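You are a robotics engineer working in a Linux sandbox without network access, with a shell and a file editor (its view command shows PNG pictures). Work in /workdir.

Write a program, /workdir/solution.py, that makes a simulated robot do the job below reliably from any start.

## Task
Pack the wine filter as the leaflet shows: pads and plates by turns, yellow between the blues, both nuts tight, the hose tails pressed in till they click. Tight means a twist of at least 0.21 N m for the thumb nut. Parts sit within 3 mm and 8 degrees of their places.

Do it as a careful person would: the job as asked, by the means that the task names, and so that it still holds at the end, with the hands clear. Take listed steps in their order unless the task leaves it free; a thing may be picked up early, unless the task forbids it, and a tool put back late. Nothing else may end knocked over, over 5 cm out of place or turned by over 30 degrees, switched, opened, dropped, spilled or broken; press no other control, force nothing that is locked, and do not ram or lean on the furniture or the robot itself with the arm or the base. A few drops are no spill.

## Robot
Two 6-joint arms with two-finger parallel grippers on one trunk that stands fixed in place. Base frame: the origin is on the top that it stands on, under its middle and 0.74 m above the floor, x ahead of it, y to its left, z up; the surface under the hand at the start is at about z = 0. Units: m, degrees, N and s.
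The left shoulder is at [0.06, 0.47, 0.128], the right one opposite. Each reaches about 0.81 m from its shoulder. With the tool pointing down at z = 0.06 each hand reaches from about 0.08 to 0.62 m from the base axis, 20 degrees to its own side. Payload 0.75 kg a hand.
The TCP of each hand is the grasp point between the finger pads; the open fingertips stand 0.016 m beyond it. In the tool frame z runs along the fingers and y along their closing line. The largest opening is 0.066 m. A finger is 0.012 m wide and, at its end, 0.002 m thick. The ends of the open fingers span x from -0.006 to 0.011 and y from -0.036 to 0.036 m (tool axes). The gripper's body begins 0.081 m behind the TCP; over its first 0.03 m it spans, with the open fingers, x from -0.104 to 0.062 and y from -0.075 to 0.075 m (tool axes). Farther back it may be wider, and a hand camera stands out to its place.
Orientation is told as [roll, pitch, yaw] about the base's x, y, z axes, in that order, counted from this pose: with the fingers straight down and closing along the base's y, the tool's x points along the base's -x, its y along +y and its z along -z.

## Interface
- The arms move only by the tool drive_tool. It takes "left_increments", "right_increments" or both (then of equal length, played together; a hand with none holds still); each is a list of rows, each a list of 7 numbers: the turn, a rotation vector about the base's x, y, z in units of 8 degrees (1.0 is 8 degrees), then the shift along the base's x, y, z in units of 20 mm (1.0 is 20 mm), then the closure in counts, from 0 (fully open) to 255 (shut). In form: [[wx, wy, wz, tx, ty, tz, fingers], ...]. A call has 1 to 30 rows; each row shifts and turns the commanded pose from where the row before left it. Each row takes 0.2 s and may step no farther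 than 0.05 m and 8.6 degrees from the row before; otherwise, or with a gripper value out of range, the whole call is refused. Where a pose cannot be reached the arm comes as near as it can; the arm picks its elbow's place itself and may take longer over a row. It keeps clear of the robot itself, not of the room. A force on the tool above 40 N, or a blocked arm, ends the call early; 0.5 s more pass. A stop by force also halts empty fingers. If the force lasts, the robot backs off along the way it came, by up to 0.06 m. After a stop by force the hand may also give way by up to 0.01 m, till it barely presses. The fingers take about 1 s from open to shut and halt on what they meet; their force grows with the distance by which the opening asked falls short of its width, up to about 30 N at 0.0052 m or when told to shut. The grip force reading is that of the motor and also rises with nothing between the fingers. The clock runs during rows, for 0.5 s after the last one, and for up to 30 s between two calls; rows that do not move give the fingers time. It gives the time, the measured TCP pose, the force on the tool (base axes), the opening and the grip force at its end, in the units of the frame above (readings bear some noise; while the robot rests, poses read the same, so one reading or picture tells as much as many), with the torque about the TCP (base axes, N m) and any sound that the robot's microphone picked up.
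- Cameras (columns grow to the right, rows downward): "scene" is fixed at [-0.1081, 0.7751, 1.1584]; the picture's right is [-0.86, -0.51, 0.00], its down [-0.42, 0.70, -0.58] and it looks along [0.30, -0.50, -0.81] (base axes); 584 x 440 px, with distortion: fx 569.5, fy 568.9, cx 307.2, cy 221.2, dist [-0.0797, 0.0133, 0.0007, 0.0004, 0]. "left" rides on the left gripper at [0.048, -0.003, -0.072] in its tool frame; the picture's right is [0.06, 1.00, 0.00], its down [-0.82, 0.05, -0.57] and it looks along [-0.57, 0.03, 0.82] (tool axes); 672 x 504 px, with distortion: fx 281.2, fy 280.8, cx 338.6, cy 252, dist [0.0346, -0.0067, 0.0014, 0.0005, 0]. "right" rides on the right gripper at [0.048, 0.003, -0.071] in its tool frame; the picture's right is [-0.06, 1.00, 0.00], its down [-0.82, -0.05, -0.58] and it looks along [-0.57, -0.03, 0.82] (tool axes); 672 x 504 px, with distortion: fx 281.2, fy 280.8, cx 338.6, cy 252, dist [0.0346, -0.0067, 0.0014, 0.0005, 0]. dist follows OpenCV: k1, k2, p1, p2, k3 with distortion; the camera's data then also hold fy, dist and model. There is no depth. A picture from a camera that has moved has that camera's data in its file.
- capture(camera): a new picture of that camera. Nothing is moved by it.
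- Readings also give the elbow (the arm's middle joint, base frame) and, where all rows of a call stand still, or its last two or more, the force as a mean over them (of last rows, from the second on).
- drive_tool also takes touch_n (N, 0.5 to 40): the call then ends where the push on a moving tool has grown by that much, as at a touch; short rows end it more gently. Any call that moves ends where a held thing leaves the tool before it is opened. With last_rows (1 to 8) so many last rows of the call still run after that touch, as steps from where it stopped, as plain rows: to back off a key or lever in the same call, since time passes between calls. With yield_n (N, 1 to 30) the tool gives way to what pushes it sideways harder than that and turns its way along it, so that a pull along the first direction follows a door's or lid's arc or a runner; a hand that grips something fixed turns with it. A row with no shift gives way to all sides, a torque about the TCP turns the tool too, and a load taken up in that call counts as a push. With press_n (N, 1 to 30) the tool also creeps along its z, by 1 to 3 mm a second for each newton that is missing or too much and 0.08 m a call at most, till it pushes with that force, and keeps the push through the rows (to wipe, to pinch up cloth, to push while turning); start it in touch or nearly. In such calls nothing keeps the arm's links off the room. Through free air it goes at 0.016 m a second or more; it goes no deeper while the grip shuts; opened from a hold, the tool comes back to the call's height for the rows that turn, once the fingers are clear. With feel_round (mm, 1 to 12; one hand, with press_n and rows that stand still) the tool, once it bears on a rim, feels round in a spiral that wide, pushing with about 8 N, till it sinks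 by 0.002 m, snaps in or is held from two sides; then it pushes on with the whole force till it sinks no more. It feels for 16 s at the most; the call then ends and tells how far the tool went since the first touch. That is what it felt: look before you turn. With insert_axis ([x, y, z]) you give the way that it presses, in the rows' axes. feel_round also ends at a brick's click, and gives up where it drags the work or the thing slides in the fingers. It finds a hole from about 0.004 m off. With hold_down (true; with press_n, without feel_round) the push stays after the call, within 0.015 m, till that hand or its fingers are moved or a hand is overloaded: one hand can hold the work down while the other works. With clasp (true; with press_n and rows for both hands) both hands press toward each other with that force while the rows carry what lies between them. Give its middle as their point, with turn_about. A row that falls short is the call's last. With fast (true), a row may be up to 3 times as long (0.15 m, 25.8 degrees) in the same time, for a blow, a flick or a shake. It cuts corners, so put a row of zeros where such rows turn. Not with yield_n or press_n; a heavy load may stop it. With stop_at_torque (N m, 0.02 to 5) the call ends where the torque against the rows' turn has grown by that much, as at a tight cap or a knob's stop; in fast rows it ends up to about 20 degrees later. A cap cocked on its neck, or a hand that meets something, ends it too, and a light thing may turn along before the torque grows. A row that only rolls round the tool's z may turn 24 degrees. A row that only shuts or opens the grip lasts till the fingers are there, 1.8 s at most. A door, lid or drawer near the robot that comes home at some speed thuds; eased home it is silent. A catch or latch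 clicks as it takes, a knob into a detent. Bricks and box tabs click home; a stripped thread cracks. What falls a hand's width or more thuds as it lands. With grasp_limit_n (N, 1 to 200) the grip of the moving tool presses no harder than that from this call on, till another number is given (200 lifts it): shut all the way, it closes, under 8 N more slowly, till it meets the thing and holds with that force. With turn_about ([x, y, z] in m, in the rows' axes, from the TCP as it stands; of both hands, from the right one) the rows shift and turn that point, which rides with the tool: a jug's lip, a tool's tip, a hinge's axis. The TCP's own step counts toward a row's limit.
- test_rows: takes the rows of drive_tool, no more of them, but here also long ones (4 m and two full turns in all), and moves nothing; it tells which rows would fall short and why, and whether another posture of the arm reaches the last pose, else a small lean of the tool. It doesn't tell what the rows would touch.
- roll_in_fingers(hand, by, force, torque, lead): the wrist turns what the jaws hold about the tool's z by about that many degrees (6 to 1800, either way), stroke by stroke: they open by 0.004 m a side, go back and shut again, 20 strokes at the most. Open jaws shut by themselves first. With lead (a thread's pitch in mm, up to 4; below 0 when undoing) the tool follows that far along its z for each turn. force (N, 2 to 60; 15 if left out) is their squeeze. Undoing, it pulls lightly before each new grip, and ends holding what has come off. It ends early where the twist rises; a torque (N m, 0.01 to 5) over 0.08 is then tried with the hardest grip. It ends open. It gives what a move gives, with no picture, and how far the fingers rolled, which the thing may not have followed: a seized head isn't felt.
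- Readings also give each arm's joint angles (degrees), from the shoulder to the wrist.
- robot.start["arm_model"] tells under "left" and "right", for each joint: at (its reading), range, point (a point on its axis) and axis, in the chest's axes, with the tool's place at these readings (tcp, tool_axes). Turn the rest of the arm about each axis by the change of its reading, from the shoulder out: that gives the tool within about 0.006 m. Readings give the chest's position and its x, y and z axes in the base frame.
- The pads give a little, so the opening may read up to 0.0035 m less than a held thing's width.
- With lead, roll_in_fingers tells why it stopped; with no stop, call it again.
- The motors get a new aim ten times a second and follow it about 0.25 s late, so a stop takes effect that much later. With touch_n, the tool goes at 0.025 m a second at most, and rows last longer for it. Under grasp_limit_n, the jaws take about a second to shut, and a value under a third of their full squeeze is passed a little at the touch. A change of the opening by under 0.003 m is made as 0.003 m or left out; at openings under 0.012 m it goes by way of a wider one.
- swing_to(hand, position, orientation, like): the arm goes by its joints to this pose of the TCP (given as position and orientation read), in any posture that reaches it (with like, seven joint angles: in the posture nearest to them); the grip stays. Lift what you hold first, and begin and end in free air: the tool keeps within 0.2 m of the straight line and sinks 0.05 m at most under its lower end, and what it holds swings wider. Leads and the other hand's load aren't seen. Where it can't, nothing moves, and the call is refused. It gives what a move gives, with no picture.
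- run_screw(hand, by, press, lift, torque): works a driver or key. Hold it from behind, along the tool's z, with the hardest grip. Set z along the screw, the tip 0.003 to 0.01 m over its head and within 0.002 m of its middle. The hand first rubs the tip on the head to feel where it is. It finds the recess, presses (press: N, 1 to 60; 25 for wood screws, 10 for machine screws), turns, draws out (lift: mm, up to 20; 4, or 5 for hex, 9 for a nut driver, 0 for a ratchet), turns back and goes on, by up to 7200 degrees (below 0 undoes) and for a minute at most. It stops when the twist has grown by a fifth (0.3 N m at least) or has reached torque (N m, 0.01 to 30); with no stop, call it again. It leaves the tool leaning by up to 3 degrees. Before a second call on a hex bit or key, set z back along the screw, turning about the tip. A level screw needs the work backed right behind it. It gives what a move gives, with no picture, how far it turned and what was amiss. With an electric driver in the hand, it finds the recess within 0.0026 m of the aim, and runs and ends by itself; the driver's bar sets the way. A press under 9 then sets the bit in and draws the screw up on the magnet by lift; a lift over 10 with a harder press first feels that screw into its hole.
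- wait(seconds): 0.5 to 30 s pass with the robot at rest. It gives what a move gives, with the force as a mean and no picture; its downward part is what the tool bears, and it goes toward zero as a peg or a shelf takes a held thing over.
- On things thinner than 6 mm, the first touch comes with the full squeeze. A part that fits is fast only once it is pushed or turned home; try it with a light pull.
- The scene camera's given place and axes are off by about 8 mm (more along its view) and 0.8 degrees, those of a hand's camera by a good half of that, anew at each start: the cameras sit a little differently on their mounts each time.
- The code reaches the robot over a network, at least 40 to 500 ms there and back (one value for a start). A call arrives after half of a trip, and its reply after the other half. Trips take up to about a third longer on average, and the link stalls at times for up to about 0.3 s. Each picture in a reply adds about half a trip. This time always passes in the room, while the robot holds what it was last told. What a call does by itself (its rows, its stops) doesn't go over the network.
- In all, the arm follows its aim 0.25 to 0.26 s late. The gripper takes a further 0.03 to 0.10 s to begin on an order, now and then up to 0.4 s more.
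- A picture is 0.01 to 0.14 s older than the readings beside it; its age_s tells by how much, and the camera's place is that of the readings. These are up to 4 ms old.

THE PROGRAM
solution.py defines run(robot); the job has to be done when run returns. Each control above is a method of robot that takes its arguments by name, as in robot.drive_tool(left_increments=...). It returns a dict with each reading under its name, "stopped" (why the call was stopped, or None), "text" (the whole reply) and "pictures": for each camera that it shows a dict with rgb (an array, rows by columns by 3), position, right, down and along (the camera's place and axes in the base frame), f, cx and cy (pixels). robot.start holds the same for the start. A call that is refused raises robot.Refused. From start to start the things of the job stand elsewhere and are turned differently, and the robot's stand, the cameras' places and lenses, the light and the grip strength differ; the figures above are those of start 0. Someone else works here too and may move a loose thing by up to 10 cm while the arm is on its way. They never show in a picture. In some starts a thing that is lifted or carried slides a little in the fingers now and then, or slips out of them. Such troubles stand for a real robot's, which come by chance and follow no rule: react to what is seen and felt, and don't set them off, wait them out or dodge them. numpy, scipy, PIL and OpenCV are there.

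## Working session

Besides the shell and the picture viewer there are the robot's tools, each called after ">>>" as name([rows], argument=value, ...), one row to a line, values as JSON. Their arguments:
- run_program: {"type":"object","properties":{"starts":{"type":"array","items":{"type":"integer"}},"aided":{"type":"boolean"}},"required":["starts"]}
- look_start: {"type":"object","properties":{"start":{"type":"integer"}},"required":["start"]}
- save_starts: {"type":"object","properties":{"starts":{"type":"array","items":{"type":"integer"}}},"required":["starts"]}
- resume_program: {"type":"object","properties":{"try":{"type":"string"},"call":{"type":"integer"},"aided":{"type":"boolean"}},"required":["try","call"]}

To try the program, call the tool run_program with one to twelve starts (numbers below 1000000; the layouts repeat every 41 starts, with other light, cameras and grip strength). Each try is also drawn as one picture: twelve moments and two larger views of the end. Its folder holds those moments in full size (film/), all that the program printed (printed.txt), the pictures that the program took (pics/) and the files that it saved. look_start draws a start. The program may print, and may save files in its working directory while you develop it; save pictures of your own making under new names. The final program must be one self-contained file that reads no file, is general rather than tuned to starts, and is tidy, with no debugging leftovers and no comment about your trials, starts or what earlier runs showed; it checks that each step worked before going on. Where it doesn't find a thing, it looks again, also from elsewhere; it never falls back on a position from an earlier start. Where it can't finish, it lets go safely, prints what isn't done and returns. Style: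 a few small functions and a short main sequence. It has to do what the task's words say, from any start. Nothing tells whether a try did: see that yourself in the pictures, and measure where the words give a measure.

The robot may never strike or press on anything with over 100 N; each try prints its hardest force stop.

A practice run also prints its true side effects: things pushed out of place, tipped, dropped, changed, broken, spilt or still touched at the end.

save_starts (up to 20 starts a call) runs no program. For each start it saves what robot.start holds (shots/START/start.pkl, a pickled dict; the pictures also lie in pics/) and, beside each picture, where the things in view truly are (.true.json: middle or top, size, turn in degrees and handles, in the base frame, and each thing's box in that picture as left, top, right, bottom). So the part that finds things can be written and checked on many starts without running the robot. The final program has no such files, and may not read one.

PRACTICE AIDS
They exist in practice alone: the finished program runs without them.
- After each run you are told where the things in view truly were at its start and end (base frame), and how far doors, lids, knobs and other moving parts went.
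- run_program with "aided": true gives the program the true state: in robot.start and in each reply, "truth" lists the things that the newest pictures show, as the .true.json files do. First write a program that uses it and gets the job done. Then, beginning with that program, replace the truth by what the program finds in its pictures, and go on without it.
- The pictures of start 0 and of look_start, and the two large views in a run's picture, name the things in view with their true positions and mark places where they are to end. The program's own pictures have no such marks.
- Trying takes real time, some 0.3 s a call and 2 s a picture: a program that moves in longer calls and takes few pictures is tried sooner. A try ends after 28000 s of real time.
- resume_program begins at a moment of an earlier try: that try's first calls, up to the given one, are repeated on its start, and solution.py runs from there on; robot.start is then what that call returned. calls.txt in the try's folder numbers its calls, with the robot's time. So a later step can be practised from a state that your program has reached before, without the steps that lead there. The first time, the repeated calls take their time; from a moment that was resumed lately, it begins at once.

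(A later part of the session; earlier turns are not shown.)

```bash
cd /workdir && cat mk.sh && cat src/a_geometry.py src/b_things.py src/c_vision.py src/c_vision2.py
```

```text
#!/bin/bash
# usage: mk.sh extra files...
cd /workdir; cat src/[a-m]_*.py "$@" > solution.py; python3 -m py_compile solution.py && wc -l solution.py
"""Packs the wine filter: pads and plates by turns, pressure plate, washers, nuts, hose tails.

Things are found by their colour and placed by fitting their edges to the hand cameras'
pictures. Each arm first learns its own errors from sights of the filter, which stands fixed.
Lengths are in metres; poses are 4 x 4 matrices in the base frame.
"""
import contextlib
import functools
import itertools
from collections import namedtuple

import cv2
import numpy as np
from scipy.spatial import ConvexHull
from scipy.spatial.transform import Rotation

MM = 0.001
DEG = np.pi / 180
DOWN = np.diag([-1.0, 1.0, -1.0, 1.0])
norm = np.linalg.norm
inv = np.linalg.inv


class Trouble(Exception):
    """A step did not work."""


# ---------------------------------------------------------------- poses

def pose_of(rotation=np.eye(3), position=(0, 0, 0)):
    pose = np.eye(4)
    pose[:3, :3], pose[:3, 3] = rotation, position
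    return pose


def shift(x=0.0, y=0.0, z=0.0):
    return pose_of(position=(x, y, z))


def turn(axis, angle):
    return pose_of(Rotation.from_euler(axis, angle).as_matrix())


def squared_up(matrix):
    u, _, v = np.linalg.svd(matrix)
    return u @ v


def carry(pose, points):
    return np.asarray(points, float) @ pose[:3, :3].T + pose[:3, 3]


def twist(start, end):
    """The rotation vector and the shift that lead from one pose to another."""
    rotation = Rotation.from_matrix(end[:3, :3] @ start[:3, :3].T).as_rotvec()
    return np.r_[rotation, end[:3, 3] - start[:3, 3]]


def nudged(pose, step):
    return pose_of(Rotation.from_rotvec(step[:3]).as_matrix() @ pose[:3, :3], pose[:3, 3] + step[3:])


def lever(arm):
    """The matrix that turns a twist about one point into the twist about a point so far from it."""
    return np.block([[np.eye(3), np.zeros((3, 3))], [np.cross(arm, np.eye(3)), np.eye(3)]])


def heading(pose):
    return np.arctan2(pose[1, 0], pose[0, 0])


def tilt(pose):
    return np.arccos(np.clip(pose[2, 2], -1, 1))


def level(x, y, z, yaw=0.0):
    return shift(x, y, z) @ turn("z", yaw)


def apart(a, b):
    """The distance between two poses as seen from above."""
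    return norm(a[:2, 3] - b[:2, 3])


def wrapped(angle, period=2 * np.pi):
    return (angle + period / 2) % period - period / 2


# ---------------------------------------------------------------- shapes (given in mm)

class Shape:
    """Edge points with their directions, upright cylinders, and the convex solids that hide edges."""

    def __init__(self, edges=(), posts=(), solids=()):
        self.edges = np.reshape(edges, (-1, 6))
        self.points, self.posts, self.solids = self.edges[:, :3], list(posts), list(solids)

    def __add__(self, other):
        return Shape(np.r_[self.edges, other.edges], self.posts + other.posts, self.solids + other.solids)

    def solids_at(self, pose):
        return [planes @ inv(pose) for planes in self.solids]

    def contains(self, points, margin):
        return any((points @ planes[:, :3].T + planes[:, 3] < margin).all(axis=1).any() for planes in self.solids)

    def outline(self, eye):
        """The edges, with the sides of the cylinders as they are seen from a point."""
        edges = [self.edges]
        for x, radius, low, high in self.posts:
            sight = eye[:2] - (x, 0)
            spread = np.arccos(min(radius / max(norm(sight), 1e-6), 1.0))
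            for angle in np.arctan2(sight[1], sight[0]) + np.array([-spread, spread]):
                side = x + radius * np.cos(angle), radius * np.sin(angle)
                edges.append([(*side, z, 0, 0, 1) for z in np.arange(low + MM, high, 2 * MM)])
        return np.vstack(edges)


def line(start, end, spacing=3.0):
    start, end = np.array(start, float), np.array(end, float)
    count = max(int(norm(end - start) / spacing), 2)
    points = start + np.outer(np.arange(1, count) / count, end - start)
    return Shape(np.c_[points * MM, np.tile((end - start) / norm(end - start), (count - 1, 1))])


def rim(x, half_x, half_y, z):
    corners = [(x + a * half_x, b * half_y, z) for a, b in ((-1, -1), (1, -1), (1, 1), (-1, 1))]
    return sum((line(corners[i - 1], corners[i]) for i in range(4)), Shape())


def ring(x, radius, z):
    angles = np.linspace(0, 2 * np.pi, int(14 + 2 * radius), endpoint=False)
    cos, sin = np.cos(angles), np.sin(angles)
    return Shape(np.c_[(x + radius * cos) * MM, radius * sin * MM, z * MM + 0 * cos, -sin, cos, 0 * cos])


def solid(corners, grown=-0.25):
    planes = np.unique(ConvexHull(np.array(list(corners)) * MM).equations.round(7), axis=0)
    return Shape(solids=[planes - (0, 0, 0, grown * MM)])


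def slab(x, half_x, half_y, low, high):
    """A box with the edges of its top."""
    corners = itertools.product((x - half_x, x + half_x), (-half_y, half_y), (low, high))
    return rim(x, half_x, half_y, high) + solid(corners)


def post(x, radius, low, high):
    """An upright cylinder with its two sides."""
    corners = np.r_[ring(x, radius, low).edges, ring(x, radius, high).edges][:, :3] / MM
    return Shape(posts=[np.array([x, radius, low, high]) * MM]) + solid(corners)


def hidden(points, eye, solids):
    """Which of the points lie behind one of the solids."""
    behind = np.zeros(len(points), bool)
    for planes in solids:
        outside = planes[:, :3] @ eye + planes[:, 3]
        rate = (points - eye) @ planes[:, :3].T + 1e-12
        crossing = -outside / rate
        enters = np.where(rate < 0, crossing, 0).max(axis=1).clip(min=0)
        leaves = np.where(rate > 0, crossing, 1).min(axis=1).clip(max=1)
        behind |= enters < leaves
    return behind


# ---------------------------------------------------------------- the things (sizes in mm)

ROD_X, ROD_TOP, THREAD_TOP, BED_TOP, SOCKET_X = 72, 106.4, 94, 30, 24
FINGER_X, FINGER_END = 2.5, 16


def both(make):
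    return make(-1) + make(1)


@functools.cache
def finger_edges(width):
    def one(side):
        def at(x, y, z):
            return x + FINGER_X, side * (width / 2 + y), z
        return (line(at(5, 0, 16), at(-5, 0, 16), 1) + line(at(5, 1.4, 16), at(11.5, 19.3, -19.7), 1.5)
                + line(at(-5, 0, 16), at(-20, 4.2, -30), 2))
    return both(one)


@functools.cache
def finger_bodies(width):
    tip = [(5, 0, 16), (-5, 0, 16), (5, 2, 16), (-5, 2, 16), (13.6, 0, -31), (13.6, 26, -31), (-20, 4, -30), (-20, 26, -30)]
    root = [(13, 2, -27), (13, 26, -27), (23, 6, -46), (23, 60, -46), (-20, 4, -30), (-33, 8, -65), (-33, 60, -65)]

    def one(side):
        return sum((solid([(x + FINGER_X, side * (width / 2 + y), z) for x, y, z in corners], 0.8)
                    for corners in (tip, root)), Shape())
    return both(one)


def plate_shape(thickness):
    return slab(0, 88, 28, 0, thickness) + rim(0, 88, 28, 0) + both(lambda side: ring(side * ROD_X, 4.75, thickness))


def drum(x, radius, low, high):
    return post(x, radius, low, high) + ring(x, radius, low) + ring(x, radius, high)


GRIPPER = slab(-21, 83, 75, -150, -81)
POLE = sum((ring(0, 45, z) for z in range(0, 400, 30)), Shape())
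BASE = slab(0, 99.7, 39.75, 0, 17.8) + rim(0, 99.7, 39.75, 1) + slab(0, 88, 28, 18, BED_TOP)
TABS = both(lambda side: slab(side * 111.2, 11.2, 12.3, 0, 3.1) + ring(side * 112.2, 4.65, 7))
RODS = both(lambda side: post(side * ROD_X, 3.8, BED_TOP, ROD_TOP - 1) + ring(side * ROD_X, 3, ROD_TOP))
SOCKETS = both(lambda side: drum(side * SOCKET_X, 9, 12, 24.3) + ring(side * SOCKET_X, 6.3, 24.3))

# A colour is the least and the most of log(red / green), log(blue / green) and log(green), counted from the table's.
COLOURS = {"red": ((-0.08, 0.2, -2), (9, 9, 0.3)), "blue": ((-9, 0.45, -2), (-0.33, 9, 9)),
           "yellow": ((-9, -9, -2), (9, -0.22, 9)), "pale": ((-0.5, 0.13, -0.8), (-0.1, 0.6, 9)),
           "white": ((-0.5, 0.13, 0.25), (-0.1, 0.6, 9)), "dark": ((-0.45, 0.13, -9), (-0.1, 0.55, 0.1))}

# A part's origin is the middle of its underside. It is gripped across its width, with the fingertips at a height.
# Its stances are the ways in which it may lie about.
Kind = namedtuple("Kind", "name colour shape round width thickness fingertips stances")
UPRIGHT = [shift(z=12 * MM)]
FILTER = Kind("filter", "red", BASE + TABS + RODS, False, 80, BED_TOP, 0, [np.eye(4)])
PAD = Kind("filter pad", "white", plate_shape(4), False, 56, 4, -7, UPRIGHT)
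BLUE = Kind("blue filter plate", "blue", plate_shape(8), False, 56, 8, -6, UPRIGHT)
YELLOW = BLUE._replace(name="yellow filter plate", colour="yellow")
PRESSURE = Kind("pressure plate", "pale", plate_shape(12) + SOCKETS, False, 56, 12, -6, UPRIGHT)
WASHER = Kind("thick washer", "dark", drum(0, 11.95, 0, 4) + ring(0, 4.7, 4), True, 24, 4, -5, UPRIGHT)
NUT = Kind("thumb nut", "yellow", drum(0, 14.75, 4, 16) + ring(0, 4.25, 16), True, 30, 16, 2, [shift(z=6 * MM)])
TAIL = Kind("hose tail", "pale", drum(0, 8.85, 11, 23) + post(0, 5.5, 23, 44) + ring(0, 4, 48), True, 18, 48, 13,
            [shift(z=9 * MM)])
KINDS = FILTER, PAD, BLUE, YELLOW, PRESSURE, WASHER, NUT, TAIL


# ---------------------------------------------------------------- pictures

class View:
    """A picture, the pose of its camera, the solids in its way, and the tint that the table's wood has in it."""

    def __init__(self, picture, pose, blockers=(), wood=None):
        self.pose, self.blockers, self.wood = pose, list(blockers), wood
        self.rgb = picture["rgb"].astype(np.float32)
        self.focal = np.array([picture["f"], picture.get("fy", picture["f"])])
        self.centre = np.array([picture["cx"], picture["cy"]])
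        self.dist = np.array(picture.get("dist", np.zeros(5)), float)
        self.smooth = cv2.GaussianBlur(self.rgb, (0, 0), 1.0)
        red, green, blue = cv2.split(np.log(self.smooth + 4))
        self.tint = np.dstack([red - green, blue - green, green])
        dx, dy = (cv2.Sobel(self.smooth, -1, *order, scale=1 / 8) for order in ((1, 0), (0, 1)))
        xx, yy, xy = (dx * dx).sum(2), (dy * dy).sum(2), (dx * dy).sum(2)
        self.grain = np.dstack([xx - yy, 2 * xy]) / (xx + yy + 30)[..., None]

    def move_to(self, pose):
        self.blockers = [planes @ self.pose @ inv(pose) for planes in self.blockers]
        self.pose = pose

    def project(self, points):
        """The pixels of points; those far outside the field of view get (-999, -999)."""
        local = carry(inv(self.pose), points)
        x, y = (local[..., i] / np.maximum(local[..., 2], 1e-4) for i in (0, 1))
        k1, k2, p1, p2, k3 = self.dist
        rr = x * x + y * y
        gain = 1 + rr * (k1 + rr * (k2 + rr * k3))
        bent = np.stack([x * gain + 2 * p1 * x * y + p2 * (rr + 2 * x * x),
                         y * gain + 2 * p2 * x * y + p1 * (rr + 2 * y * y)], axis=-1)
        return np.where((rr < 3)[..., None], bent * self.focal + self.centre, -999.0)

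    def inside(self, pixels, margin=4):
        return ((pixels >= margin) & (pixels < np.array(self.rgb.shape[1::-1]) - margin)).all(axis=-1)

    def sees(self, points, blockers=()):
        return self.inside(self.project(points)) & ~hidden(points, self.pose[:3, 3], [*self.blockers, *blockers])

    def edges_of(self, shape, pose):
        """The visible edge points of a shape, their pixels, and their normals in the picture."""
        edges = shape.outline(carry(inv(pose), self.pose[:3, 3]))
        points, along = carry(pose, edges[:, :3]), edges[:, 3:] @ pose[:3, :3].T
        seen = self.sees(points, shape.solids_at(pose))
        points, along = points[seen], along[seen]
        pixels = self.project(points)
        step = self.project(points + 1e-4 * along) - pixels
        return points, pixels, step[:, ::-1] * (1, -1) / (norm(step, axis=1, keepdims=True) + 1e-12)

    def slopes(self, points, normals, origin):
        """How far edge points move along their normals for a twist about the origin."""
        local = carry(inv(self.pose), points)
        across = normals * self.focal / local[:, 2:]
        pull = np.c_[across, -(across * local[:, :2]).sum(1) / local[:, 2]] @ self.pose[:3, :3].T
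        return np.c_[np.cross(points - origin, pull), pull]

    def nearest_edges(self, pixels, normals, reach):
        """The offset to the likeliest edge along each normal, and that edge's clearness (0 to 1)."""
        offsets = np.arange(-reach - 1.5, reach + 1.6, 0.5)
        lines = pixels[:, None] + offsets[:, None] * normals[:, None]
        beside = (normals[:, ::-1] * (1, -1))[:, None]
        strips = [sampled(self.rgb, lines + k * beside, cv2.INTER_CUBIC) for k in (-1.2, 0, 1.2)]
        profile = sum(strips) / 3
        rise = norm(profile[:, 4:] + profile[:, 3:-1] - profile[:, 1:-3] - profile[:, :-4], axis=2) / 3
        skew = norm(strips[2] - strips[0], axis=2)[:, 3:-3] / 2.4
        before, peak, after, offsets = rise[:, :-2], rise[:, 1:-1], rise[:, 2:], offsets[3:-3]
        clear = peak ** 2 / (peak ** 2 + 30) * ((peak >= before) & (peak > after) & (skew < 0.7 * peak + 2))
        best = np.arange(len(pixels)), (clear * peak ** 0.25 * np.exp(-(offsets / reach) ** 2)).argmax(axis=1)
        finer = 0.25 * (after - before)[best] / np.maximum((2 * peak - before - after)[best], 1e-6)
        return offsets[best[1]] + finer.clip(-0.5, 0.5), clear[best]


def sampled(image, pixels, method=cv2.INTER_LINEAR):
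    return cv2.remap(image, pixels.astype(np.float32), None, method, borderMode=cv2.BORDER_REPLICATE)


# ---------------------------------------------------------------- fitting shapes to pictures

Fit = namedtuple("Fit", "pose support count covariance")


def doubt(tilt_deg, yaw_deg, side_mm, height_mm):
    """How far a guessed pose may be off, as the six parts of a twist."""
    return np.r_[np.array([tilt_deg, tilt_deg, yaw_deg]) * DEG, np.array([side_mm, side_mm, height_mm]) * MM]


def refine(view, shape, pose, guess, spread):
    """Draws the shape's edges onto the nearest edges of the picture."""
    prior = np.diag(spread ** -2.0)
    for reach in (6, 4, 3, 2, 2, 2):
        points, pixels, normals = view.edges_of(shape, pose)
        if len(points) < 8:
            return Fit(pose, 0, 0, inv(prior))
        slopes, (offsets, clear) = view.slopes(points, normals, pose[:3, 3]), view.nearest_edges(pixels, normals, reach)
        step, scale = np.zeros(6), reach ** 2 / 8
        for width in (3 * scale, 1.5 * scale, scale):
            weighted = slopes.T * clear / (1 + ((offsets - slopes @ step) / width) ** 2) ** 2 / (0.5 + scale) ** 2
            knowledge = weighted @ slopes + prior
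            step = np.linalg.solve(knowledge, weighted @ offsets + prior @ twist(pose, guess))
        pose = nudged(pose, step)
    agreed = np.minimum(2 * clear, 1) * np.exp(-(offsets - slopes @ step) ** 2)
    return Fit(pose, agreed.mean(), agreed.sum(), inv(knowledge))


def likely_shifts(view, shape, pose, span):
    """The pose, shifted across the picture to where its outline suits best, each with its score."""
    points, pixels, normals = view.edges_of(shape, pose)
    if len(points) < 8:
        return []
    metres = np.median(carry(inv(view.pose), points)[:, 2]) / view.focal[0]
    count = min(int(span / metres / 1.5) + 1, 30)
    steps = np.arange(-count, count + 1) * 1.5
    grid = np.stack(np.meshgrid(steps, steps), axis=-1)
    few = slice(None, None, 1 + len(points) // 150)
    grain = sampled(view.grain, pixels[few] + grid.reshape(-1, 1, 2))
    wanted = np.c_[normals[few, 0] ** 2 - normals[few, 1] ** 2, 2 * normals[few, 0] * normals[few, 1]]
    score = (grain.reshape(len(grain), -1) @ wanted.ravel()).reshape(grid.shape[:2]) / len(wanted)
    peaks = score == cv2.dilate(score, np.ones((5, 5)))
    best = np.argsort(-score[peaks])[:3]
    return [(value, shift(*view.pose[:3, :2] @ move * metres) @ pose)
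            for value, move in zip(score[peaks][best], grid[peaks][best])]


def fit(view, shape, guess, spread):
    """The pose near the guess at which the shape suits the picture best."""
    sight = guess[:3, 3] - view.pose[:3, 3]
    deeper, turned = np.r_[0, 0, 0, spread[3:] * sight / norm(sight)], spread * (np.arange(6) == spread[:3].argmax())
    shifts = [found for a, b in itertools.product((-1.2, 0, 1.2), repeat=2)
              for found in likely_shifts(view, shape, nudged(guess, a * deeper + b * turned), 2.5 * spread[3:].max())]
    starts = [guess] + [pose for _, pose in sorted(shifts, key=lambda found: -found[0])[:6]]
    fits = [refine(view, shape, start, guess, spread) for start in starts]
    return max(fits, key=lambda found: found.count * found.support - norm(twist(guess, found.pose) / spread) ** 2 / 4)


def camera_pose(picture):
    return pose_of(squared_up(np.c_[picture["right"], picture["down"], picture["along"]]), picture["position"])


# ---------------------------------------------------------------- finding things in a picture

def table_grid(cell, height):
    xs, ys = np.arange(-0.05, 0.8, cell), np.arange(-0.62, 0.68, cell)
    return np.stack(np.broadcast_arrays(xs, ys[:, None], height), axis=-1)


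def table_tint(view):
    points = table_grid(0.02, 0)[:, :27].reshape(-1, 3)
    return np.median(sampled(view.tint, view.project(points[None, view.sees(points)]))[0], axis=0)[:2]


def coloured(view, kind):
    """The pixels that have the kind's colour."""
    wood = view.tint[(abs(view.tint[..., :2] - view.wood) < 0.08).all(axis=2)]
    tint = view.tint - np.float32([*view.wood, np.median(np.r_[wood[:, 2], 4.7])])
    return cv2.inRange(tint, *np.array(COLOURS[kind.colour], float)) / np.float32(255)


def footprint(outline, margin=4):
    """A filter that gives a patch's share of an outline, less its share of the band around it."""
    half = int(abs(outline).max()) + margin + 1
    inside = np.zeros((2 * half + 1,) * 2, np.float32)
    cv2.fillConvexPoly(inside, cv2.convexHull(np.int32(outline + half + 0.5)), 1)
    band = cv2.dilate(inside, cv2.getStructuringElement(cv2.MORPH_ELLIPSE, (2 * margin + 1,) * 2)) - inside
    return inside / inside.sum() - band / band.sum()


def guesses(view, kind):
    """The poses at which the picture shows a patch of the kind's colour and outline."""
    mask, cell = coloured(view, kind), (2 if kind.round else 3) * MM
    for stance in kind.stances:
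        outline = carry(stance, kind.shape.points)
        grid = table_grid(cell, np.median(outline[:, 2]))
        pixels = view.project(grid)
        plan = sampled(mask, pixels) * view.inside(pixels)
        yaws = np.arange(0, 360 if tilt(stance) > 1 else 1 if kind.round else 180, 7.5) * DEG
        scores = np.dstack([cv2.filter2D(plan, -1, footprint(carry(turn("z", yaw), outline)[:, :2] / cell)) for yaw in yaws])
        best = scores.max(axis=2) * (norm(grid - view.pose[:3, 3], axis=2) < 0.52)
        for _ in range(8):
            spot = np.unravel_index(best.argmax(), best.shape)
            if best[spot] < (0.15 if kind is FILTER else 0.4 if kind.round else 0.6):
                break
            yield level(*grid[spot][:2], 0, yaws[scores[spot].argmax()]) @ stance
            best[norm(grid - grid[spot], axis=2) < kind.width * MM] = 0


def identify(view, kind, guess, spread, least=0.55):
    """The fit of the kind's shape near the guess, or None if the edges or the colour there are not its own."""
    found = fit(view, kind.shape, guess, spread)
    if found.support < least or found.count < (25 if kind.round else 80):
        return None
    patch = np.zeros(view.rgb.shape[:2], np.uint8)
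    cv2.fillConvexPoly(patch, cv2.convexHull(np.int32(view.edges_of(kind.shape, found.pose)[1])), 1)
    return found if coloured(view, kind)[patch > 0].mean() > (0.05 if kind is FILTER else 0.45) else None
```

```bash
cd /workdir && cat src/d_arm.py src/e_bench.py
```

```text
# ---------------------------------------------------------------- arms

JOINTS = [0, 1, 3, 4, 5, 6]
ROW_UNITS = np.repeat([8 * DEG, 20 * MM], 3)
WIDEST = 66
STILL = np.zeros(6)


class Linkage(namedtuple("Linkage", "rest limits pivots axes tool")):
    """The geometry of an arm."""

    def forward(self, joints):
        """The tool's pose, and the twist that each joint gives it."""
        pose, axes, pivots = np.eye(4), [], []
        for axis, pivot, angle in zip(self.axes, self.pivots, joints - self.rest):
            axes.append(pose[:3, :3] @ axis)
            pivots.append(carry(pose, pivot))
            rotation = cv2.Rodrigues(axis * angle)[0]
            pose = pose @ pose_of(rotation, pivot - rotation @ pivot)
        pose = pose @ self.tool
        return pose, np.c_[axes, np.cross(axes, pose[:3, 3] - pivots)].T

    def inverse(self, pose, joints):
        for _ in range(25):
            reached, rates = self.forward(joints)
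            step = np.linalg.solve(rates.T @ rates + 1e-5 * np.eye(6), rates.T @ twist(reached, pose))
            joints = joints + step / max(1, 2 * abs(step[:5]).max())
            if norm(step) < 1e-5:
                break
        return joints

    def posture(self, pose):
        return wrapped(self.inverse(pose, self.rest)).clip(*self.limits.T)

    def stretch(self, pose):
        """The distance from the shoulder to the wrist."""
        return norm(carry(pose @ inv(self.tool), self.pivots[4]) - self.pivots[1])

    def reaches(self, pose):
        """Whether the arm gets to the pose without standing straight or at a joint's end."""
        if self.stretch(pose) > 0.594:
            return False
        joints = self.posture(pose)
        room = np.minimum(joints - self.limits[:, 0], self.limits[:, 1] - joints)
        return norm(twist(self.forward(joints)[0], pose)) < MM and min(room.min(), joints[4]) > 9 * DEG

    def path(self, start, end, pace):
        """Postures, a row apart, that take the tool straight from one posture to another."""
        first = self.forward(start)[0]
        way = twist(first, self.forward(end)[0])
        if abs(end[5] - start[5]) > 100 * DEG:
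            middle = (start + end) / 2
            middle = self.inverse(pose_of(self.forward(middle)[0][:3, :3], first[:3, 3] + way[3:] / 2), middle)
            return self.path(start, middle, pace) + self.path(middle, end, pace)
        count = 1 + int(max(norm(way[:3]) / (5 * DEG), norm(way[3:]) / (24 * MM)) / pace)
        return [self.inverse(nudged(first, way * part), start + (end - start) * part)
                for part in np.arange(1, count + 1) / count]

    def friction(self, joints):
        """The band within which the joints' commands may lie off them without moving them."""
        reach = norm((self.forward(joints)[0][:3, 3] - self.pivots[1])[:2])
        return -np.array([0.12, 3 * reach, 0.3, 0.1, 0.1, 0.1]) * DEG, np.array([0.12, 0.1, 0.3, 0.1, 0.1, 0.1]) * DEG

    def corrected(self, offsets, stand):
        return self._replace(rest=self.rest - offsets, pivots=carry(stand, self.pivots),
                             axes=self.axes @ stand[:3, :3].T, tool=stand @ self.tool)


class Arm:
    """An arm that makes up for its joints' friction and learns its errors from sights of the filter."""

    # Likely sizes of the errors: the joints' zeros, the camera's mount, the arm's stand.
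    ERRORS = np.r_[np.array([1.5, 0.7, 0.7, 3, 3, 2]) * DEG, doubt(0.5, 0.5, 1, 0.5), 2 * DEG, 0.02, 0.02]

    def __init__(self, robot, side):
        self.robot, self.side, self.sign = robot, side, 1 if side == "left" else -1
        model, chest = robot.start["arm_model"][side], np.array(robot.start["chest position"])
        at, limits, pivots, axes = (np.array(model[key])[JOINTS] for key in ("at", "range", "point", "axis"))
        self.told = self.true = Linkage(at * DEG, limits * DEG, pivots + chest, axes / norm(axes, axis=1)[:, None],
                                        pose_of(squared_up(np.transpose(model["tool_axes"])), model["tcp"] + chest))
        self.slack, self.closure, self.sounds = np.zeros(6), 0, ""
        self.errors, self.stand, self.sightings = 0 * self.ERRORS, np.eye(4), []
        self.home = shift(0.27, self.sign * 0.38, 0.2) @ DOWN
        self.note(robot.start)
        picture = robot.start["pictures"][side]
        self.told_mount = inv(self.pose) @ camera_pose(picture)
        fingers = fit(View(picture, self.told_mount), finger_edges(self.width), np.eye(4), doubt(0.4, 0.5, 4, 4))
        self.mount = self.first_mount = inv(fingers.pose) @ self.told_mount
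        self.wood = table_tint(View(picture, self.pose @ self.mount, finger_bodies(self.width).solids_at(self.pose)))

    @property
    def pose(self):
        return self.true.forward(self.joints)[0]

    def note(self, reply):
        position, angles, joints, width, self.force, self.moment = (np.array(reply[f"{self.side}_{key}"]) for key in (
            "position", "orientation", "joint angles", "grip_width", "wrist_force", "moment"))
        pose = pose_of(Rotation.from_euler("xyz", angles * DEG).as_matrix(), position) @ DOWN
        self.joints, self.width = self.told.inverse(pose, joints[JOINTS] * DEG), float(width) / MM
        self.sounds += str(reply.get("heard", ""))

    def look(self):
        picture = self.robot.capture(camera=self.side)["pictures"][self.side]
        self.joints = self.told.inverse(camera_pose(picture) @ inv(self.told_mount), self.joints)
        return View(picture, self.pose @ self.mount, finger_bodies(self.width).solids_at(self.pose), self.wood)

    def learn(self, view, sight, place):
        """Corrects the arm's errors by a sight of the filter, which stands fixed at a place."""
        play = lever(place[:3, 3] - self.pose[:3, 3]) * doubt(0.1, 0.1, 0.25, 0.25)
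        weight = inv(4 * sight.covariance + play @ play.T)
        self.sightings.append((self.joints, inv(view.pose) @ sight.pose, weight))
        self.adjust(place)

    def adjust(self, place):
        for outlier in (1e9, 50, 20, 20):
            knowledge, pull = np.diag(self.ERRORS ** -2), -self.errors / self.ERRORS ** 2
            for joints, seen, weight in self.sightings:
                pose, rates = self.true.forward(joints)
                miss = twist(pose @ self.mount @ seen, place)
                rates = np.c_[lever(place[:3, 3] - pose[:3, 3]) @ np.c_[rates, np.kron(np.eye(2), pose[:3, :3])],
                              lever(place[:3, 3])[:, 2:5]]
                weighted = rates.T @ weight / (1 + miss @ weight @ miss / outlier)
                knowledge, pull = knowledge + weighted @ rates, pull + weighted @ miss
            self.errors = self.errors + np.linalg.solve(knowledge, pull)
            self.stand = level(*self.errors[13:], 0, self.errors[12])
            self.true = self.told.corrected(self.errors[:6], self.stand)
            self.mount = nudged(np.eye(4), self.errors[6:12]) @ self.first_mount

    def distance(self, place):
        return norm(place[:2, 3] - self.true.pivots[1][:2])

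    def bearing(self, place):
        return np.arctan2(*(place[:3, 3] - self.true.pivots[1])[1::-1])

    def holds(self, kind):
        return self.closure == 255 and -4 < self.width - kind.width < 2

    def drive(self, steps, **options):
        """Plays twists as rows, and tells why the call was stopped, if it was."""
        rows = [[*map(float, step / ROW_UNITS), self.closure] for step in [*steps, STILL]]
        reply = self.robot.drive_tool(**{f"{self.side}_increments": rows}, **options)
        self.note(reply)
        if "measured one" in str(reply["stopped"]):
            self.slack = np.zeros(6)
        return reply["stopped"]

    def open_to(self, width, force=200):
        self.closure = int(round(255 * np.clip(1 - width / WIDEST, 0, 1)))
        self.drive([STILL] * 2, grasp_limit_n=force)

    def roll(self, degrees, step, **options):
        """Turns the wrist alone, clockwise as seen along the fingers, by so many degrees a row at most."""
        count = 1 + int(abs(degrees) / step)
        axis = self.told.forward(self.joints + self.slack)[0][:3, 2]
        return self.drive([np.r_[axis * degrees * DEG / count, 0, 0, 0]] * count, **options)

    def follow(self, path):
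        """Runs through postures, leading each joint by as much as its friction holds it back."""
        for first in range(0, len(path), 29):
            leg = [self.joints, *path[first:first + 29]]
            commands = [self.joints + self.slack]
            for before, joints in zip(leg, leg[1:]):
                self.slack = np.clip(self.slack + 8 * (joints - before), *self.told.friction(joints))
                commands.append(joints + self.slack)
            aims = [self.told.forward(command)[0] for command in commands]
            stopped = self.drive(map(twist, aims, aims[1:]))
            if stopped:
                raise Trouble(stopped)

    def move(self, *poses, pace=1.0):
        postures = [self.joints, *map(self.true.posture, poses)]
        self.follow(sum((self.true.path(*ends, pace) for ends in zip(postures, postures[1:])), []))

    def settle(self, pose, tolerance):
        """Moves to the pose again and again, till the jerky joints rest near enough or the hand bears on something."""
        for _ in range(8):
            if (abs(twist(self.pose, pose)) < tolerance).all():
                break
            self.move(pose)
            if self.force[2] > 13 and self.pose[2, 3] > pose[2, 3]:
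                break

    def wiggle_to(self, pose):
        """Goes slowly to the pose while the wrist circles a little, so that a hole finds its rod."""
        part, phase = np.arange(1, 25) / 24, np.arange(1, 25) * 2 * np.pi / 7
        circles = np.c_[np.zeros((24, 3)), np.sin(phase), np.cos(phase), 0.7 * np.sin(0.61 * phase)]
        size = 0.45 * DEG * np.minimum(3 * part, 8 * (1 - part)).clip(max=1)
        way = self.true.inverse(pose, self.joints) - self.joints
        self.follow(list(self.joints + np.outer(part, way) + size[:, None] * circles))

    def drawn_in(self, pose):
        """The pose, shifted toward the shoulder till it is within reach."""
        inward = self.true.pivots[1][:2] - pose[:2, 3]
        poses = [shift(*inward * part) @ pose for part in np.arange(0, 0.4, 0.01)]
        return next((pose for pose in poses if self.true.stretch(pose) < 0.6), pose)

    def vantage(self, place, distance):
        """A pose, as upright as can be reached, from which the tool points at a place and has its heading."""
        away = self.bearing(place)
        poses = [level(*place[:3, 3], away) @ turn("y", -lean * DEG) @ turn("z", heading(place) - away) @ DOWN
                 @ shift(z=-distance) for lean in range(0, 70, 10)]
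        return next(filter(self.true.reaches, poses), None)


# ---------------------------------------------------------------- the bench: both arms and what they know

# A seat is a part's place along and above the filter (mm), and the height at which the part meets its rod or socket.
Seat = namedtuple("Seat", "kind x z mouth")
Plan = namedtuple("Plan", "arm grip place goal")
SPOTS = [shift(x, side * y) for side in (1, -1)
         for x, y in ((0.2, 0.08), (0.33, 0.08), (0.12, 0.3), (0.25, 0.3), (0.38, 0.3), (0.5, 0.33))]
ROUGH = doubt(3, 4, 8, 8)


class Bench:
    def __init__(self, robot):
        self.arms = [Arm(robot, "left"), Arm(robot, "right")]
        self.arm, self.filter = self.arms[0], None
        self.hints = {kind.name: [] for kind in KINDS}
        self.obstacles = POLE.points

    def place_of(self, seat):
        return self.filter @ shift(seat.x * MM, 0, seat.z * MM)

    def add_obstacle(self, kind, place):
        self.obstacles = np.r_[self.obstacles, carry(place, kind.shape.outline(np.ones(3))[:, :3])]

    def clear(self, pose, width=WIDEST):
        """Whether the hand has room at the pose."""
        points = carry(inv(pose), self.obstacles)
        return not (carry(pose, GRIPPER.points)[:, 2].min() < 12 * MM or GRIPPER.contains(points, 5 * MM)
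                    or finger_bodies(width).contains(points, MM))

    def travel(self, arm, goal):
        """Takes a hand to a pose, over the top of everything and in front of the leaflet, with the other one aside."""
        for other in self.arms:
            if other is not arm and goal is not arm.home and apart(other.pose, other.home) > 0.04:
                self.travel(other, other.home)
        height = self.obstacles[len(POLE.points):, 2].max(initial=ROD_TOP * MM) + 0.05
        front = (arm.pose if self.filter is None else self.filter)[0, 3] + 0.06
        stops = [arm.drawn_in(pose_of(pose[:3, :3], (min(pose[0, 3], front), pose[1, 3], max(pose[2, 3], height))))
                 for pose in (arm.pose, goal)]
        short = (abs(twist(arm.pose, goal)) < doubt(12, 12, 20, 1000)).all()
        self.arm = arm
        arm.move(*() if short else stops, arm.drawn_in(goal))

    def look_at(self, place, distance, arms=()):
        """A picture from the nearest hand that can get over the place, or None."""
        for arm in sorted(arms or self.arms, key=lambda arm: arm.distance(place)):
            pose = arm.vantage(place, distance)
            if pose is not None and self.clear(pose):
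                self.travel(arm, pose)
                return arm.look()
        return None

    def search(self, kind, near, arms=()):
        """The first picture that shows a loose thing of the kind, and the fit there. Pictures at hand come first."""
        hints = self.hints[kind.name]
        for yaw, spot in itertools.product((0, 60, -60), [near, *sorted(SPOTS, key=lambda spot: apart(spot, near))]):
            hints.sort(key=lambda hint: -apart(hint[1], near))
            while hints:
                view, guess = hints.pop()
                found = identify(view, kind, guess, ROUGH, 0.64 if yaw else 0.7)
                if found and self.is_loose(kind, view, found.pose):
                    hints[:] = [hint for hint in hints if apart(hint[1], found.pose) > (10 + 0.8 * kind.width) * MM]
                    return view, found
            view = self.look_at(level(*spot[:2, 3], 0.02, yaw * DEG), 0.26, arms)
            for other in KINDS if view else ():
                if (other is FILTER) == (kind is FILTER):
                    self.hints[other.name] += [(view, guess) for guess in guesses(view, other)]
        raise Trouble(f"no {kind.name} is to be seen")

    def is_loose(self, kind, view, place):
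        """Tells a plate from the filter's top, and a pad from the pressure plate."""
        if kind is FILTER or kind.round:
            return True
        on_filter = apart(place, self.filter) < 0.02 and abs(wrapped(heading(place) - heading(self.filter), np.pi)) < 5 * DEG
        return not on_filter and not (kind is PAD and identify(view, PRESSURE, place @ shift(z=-8 * MM), ROUGH, 0.72))

    def calibrate(self, arm):
        """Shows the filter to the arm from several sides. The first arm also settles where the filter stands."""
        self.hints[FILTER.name].clear()
        view, sight = self.search(FILTER, shift(arm.pose[0, 3]) if self.filter is None else self.filter, [arm])
        if self.filter is None:
            self.filter = level(*sight.pose[:2, 3], 0, heading(sight.pose) % np.pi)
        if sight.pose[:3, 0] @ self.filter[:3, 0] < 0:
            sight = sight._replace(pose=sight.pose @ turn("z", np.pi))
        arm.learn(view, sight, self.filter)
        for yaw, x, distance in ((0, 0, 0.18), (75, 50, 0.14), (0, 72, 0.1), (0, -50, 0.1), (-90, -50, 0.14), (-90, 0, 0.09)):
            aim = self.filter @ level(arm.sign * x * MM, -0.02 * (yaw == 0), 0.05, (arm.sign * yaw - 90) * DEG)
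            view = self.look_at(aim, distance, [arm])
            sight = view and identify(view, FILTER, self.filter, doubt(2, 2.5, 6, 6), 0.6)
            if sight:
                arm.learn(view, sight, self.filter)
        if len(arm.sightings) < 4:
            raise Trouble(f"the {arm.side} hand could not see the filter well")
        if arm is self.arms[0]:
            self.filter = inv(arm.stand) @ self.filter
            arm.adjust(self.filter)
            self.add_obstacle(FILTER, self.filter)

    def plan(self, kind, place, goal, rise=0.025):
        """A hand and the most upright grip with which it reaches a part at both poses, or None."""
        arms = sorted(self.arms, key=lambda arm: max(arm.distance(place), arm.distance(goal)))
        for grip, arm in itertools.product(grips(kind), arms):
            def usable(pose):
                hand = kept_above(pose @ grip, 0, kind.width)
                return (abs(hand[2, 1]) < 0.5 and arm.true.reaches(shift(z=rise) @ hand) and arm.true.reaches(hand)
                        and self.clear(hand, opening(kind)))
            start = next(filter(usable, alike(kind, place, 0 if kind.round else arm.sign * np.pi / 2)), None)
            end = start if start is None else next(filter(usable, alike(kind, goal, heading(start))), None)
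            if end is not None:
                return Plan(arm, grip, start, end)
        return None


def opening(kind):
    return min(kind.width + 14, WIDEST)


def grips(kind):
    """The tool's poses on a part: upright and in the middle first, then leaning or nearer to an end."""
    ways = (itertools.product((0, -12, 12, -24, 24, -36, 36, 48), [0]) if kind.round
            else itertools.product(range(0, 50, 8), (0, 15, 30)))
    return [shift(along * MM, 0, (kind.fingertips + 5) * MM) @ turn("y", lean * DEG) @ DOWN
            @ shift(0 if kind is NUT else -FINGER_X * MM, 0, (5 - FINGER_END) * MM)
            for lean, along in sorted(ways, key=lambda way: abs(way[0]) + 1.2 * way[1])]


def alike(kind, pose, yaw):
    """The poses in which the part looks the same; those that lie level across and head nearest to the yaw come first."""
    poses = [pose @ turn("z", angle * DEG) for angle in range(0, 360, 10 if kind.round else 180)]
    return sorted(poses, key=lambda pose: 30 * abs(pose[2, 1]) + abs(wrapped(heading(pose) - yaw)))


def kept_above(pose, floor, width):
    """The tool's pose, raised if need be till its fingertips are above a height."""
    return shift(z=max(0, floor + MM / 2 - carry(pose, finger_edges(width).points)[:, 2].min())) @ pose


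def levelled(kind, pose):
    """The pose without a tilt that is too small to be believed."""
    return level(*pose[:3, 3], heading(pose)) if tilt(pose) < (8 if kind.round else 3) * DEG else pose
```

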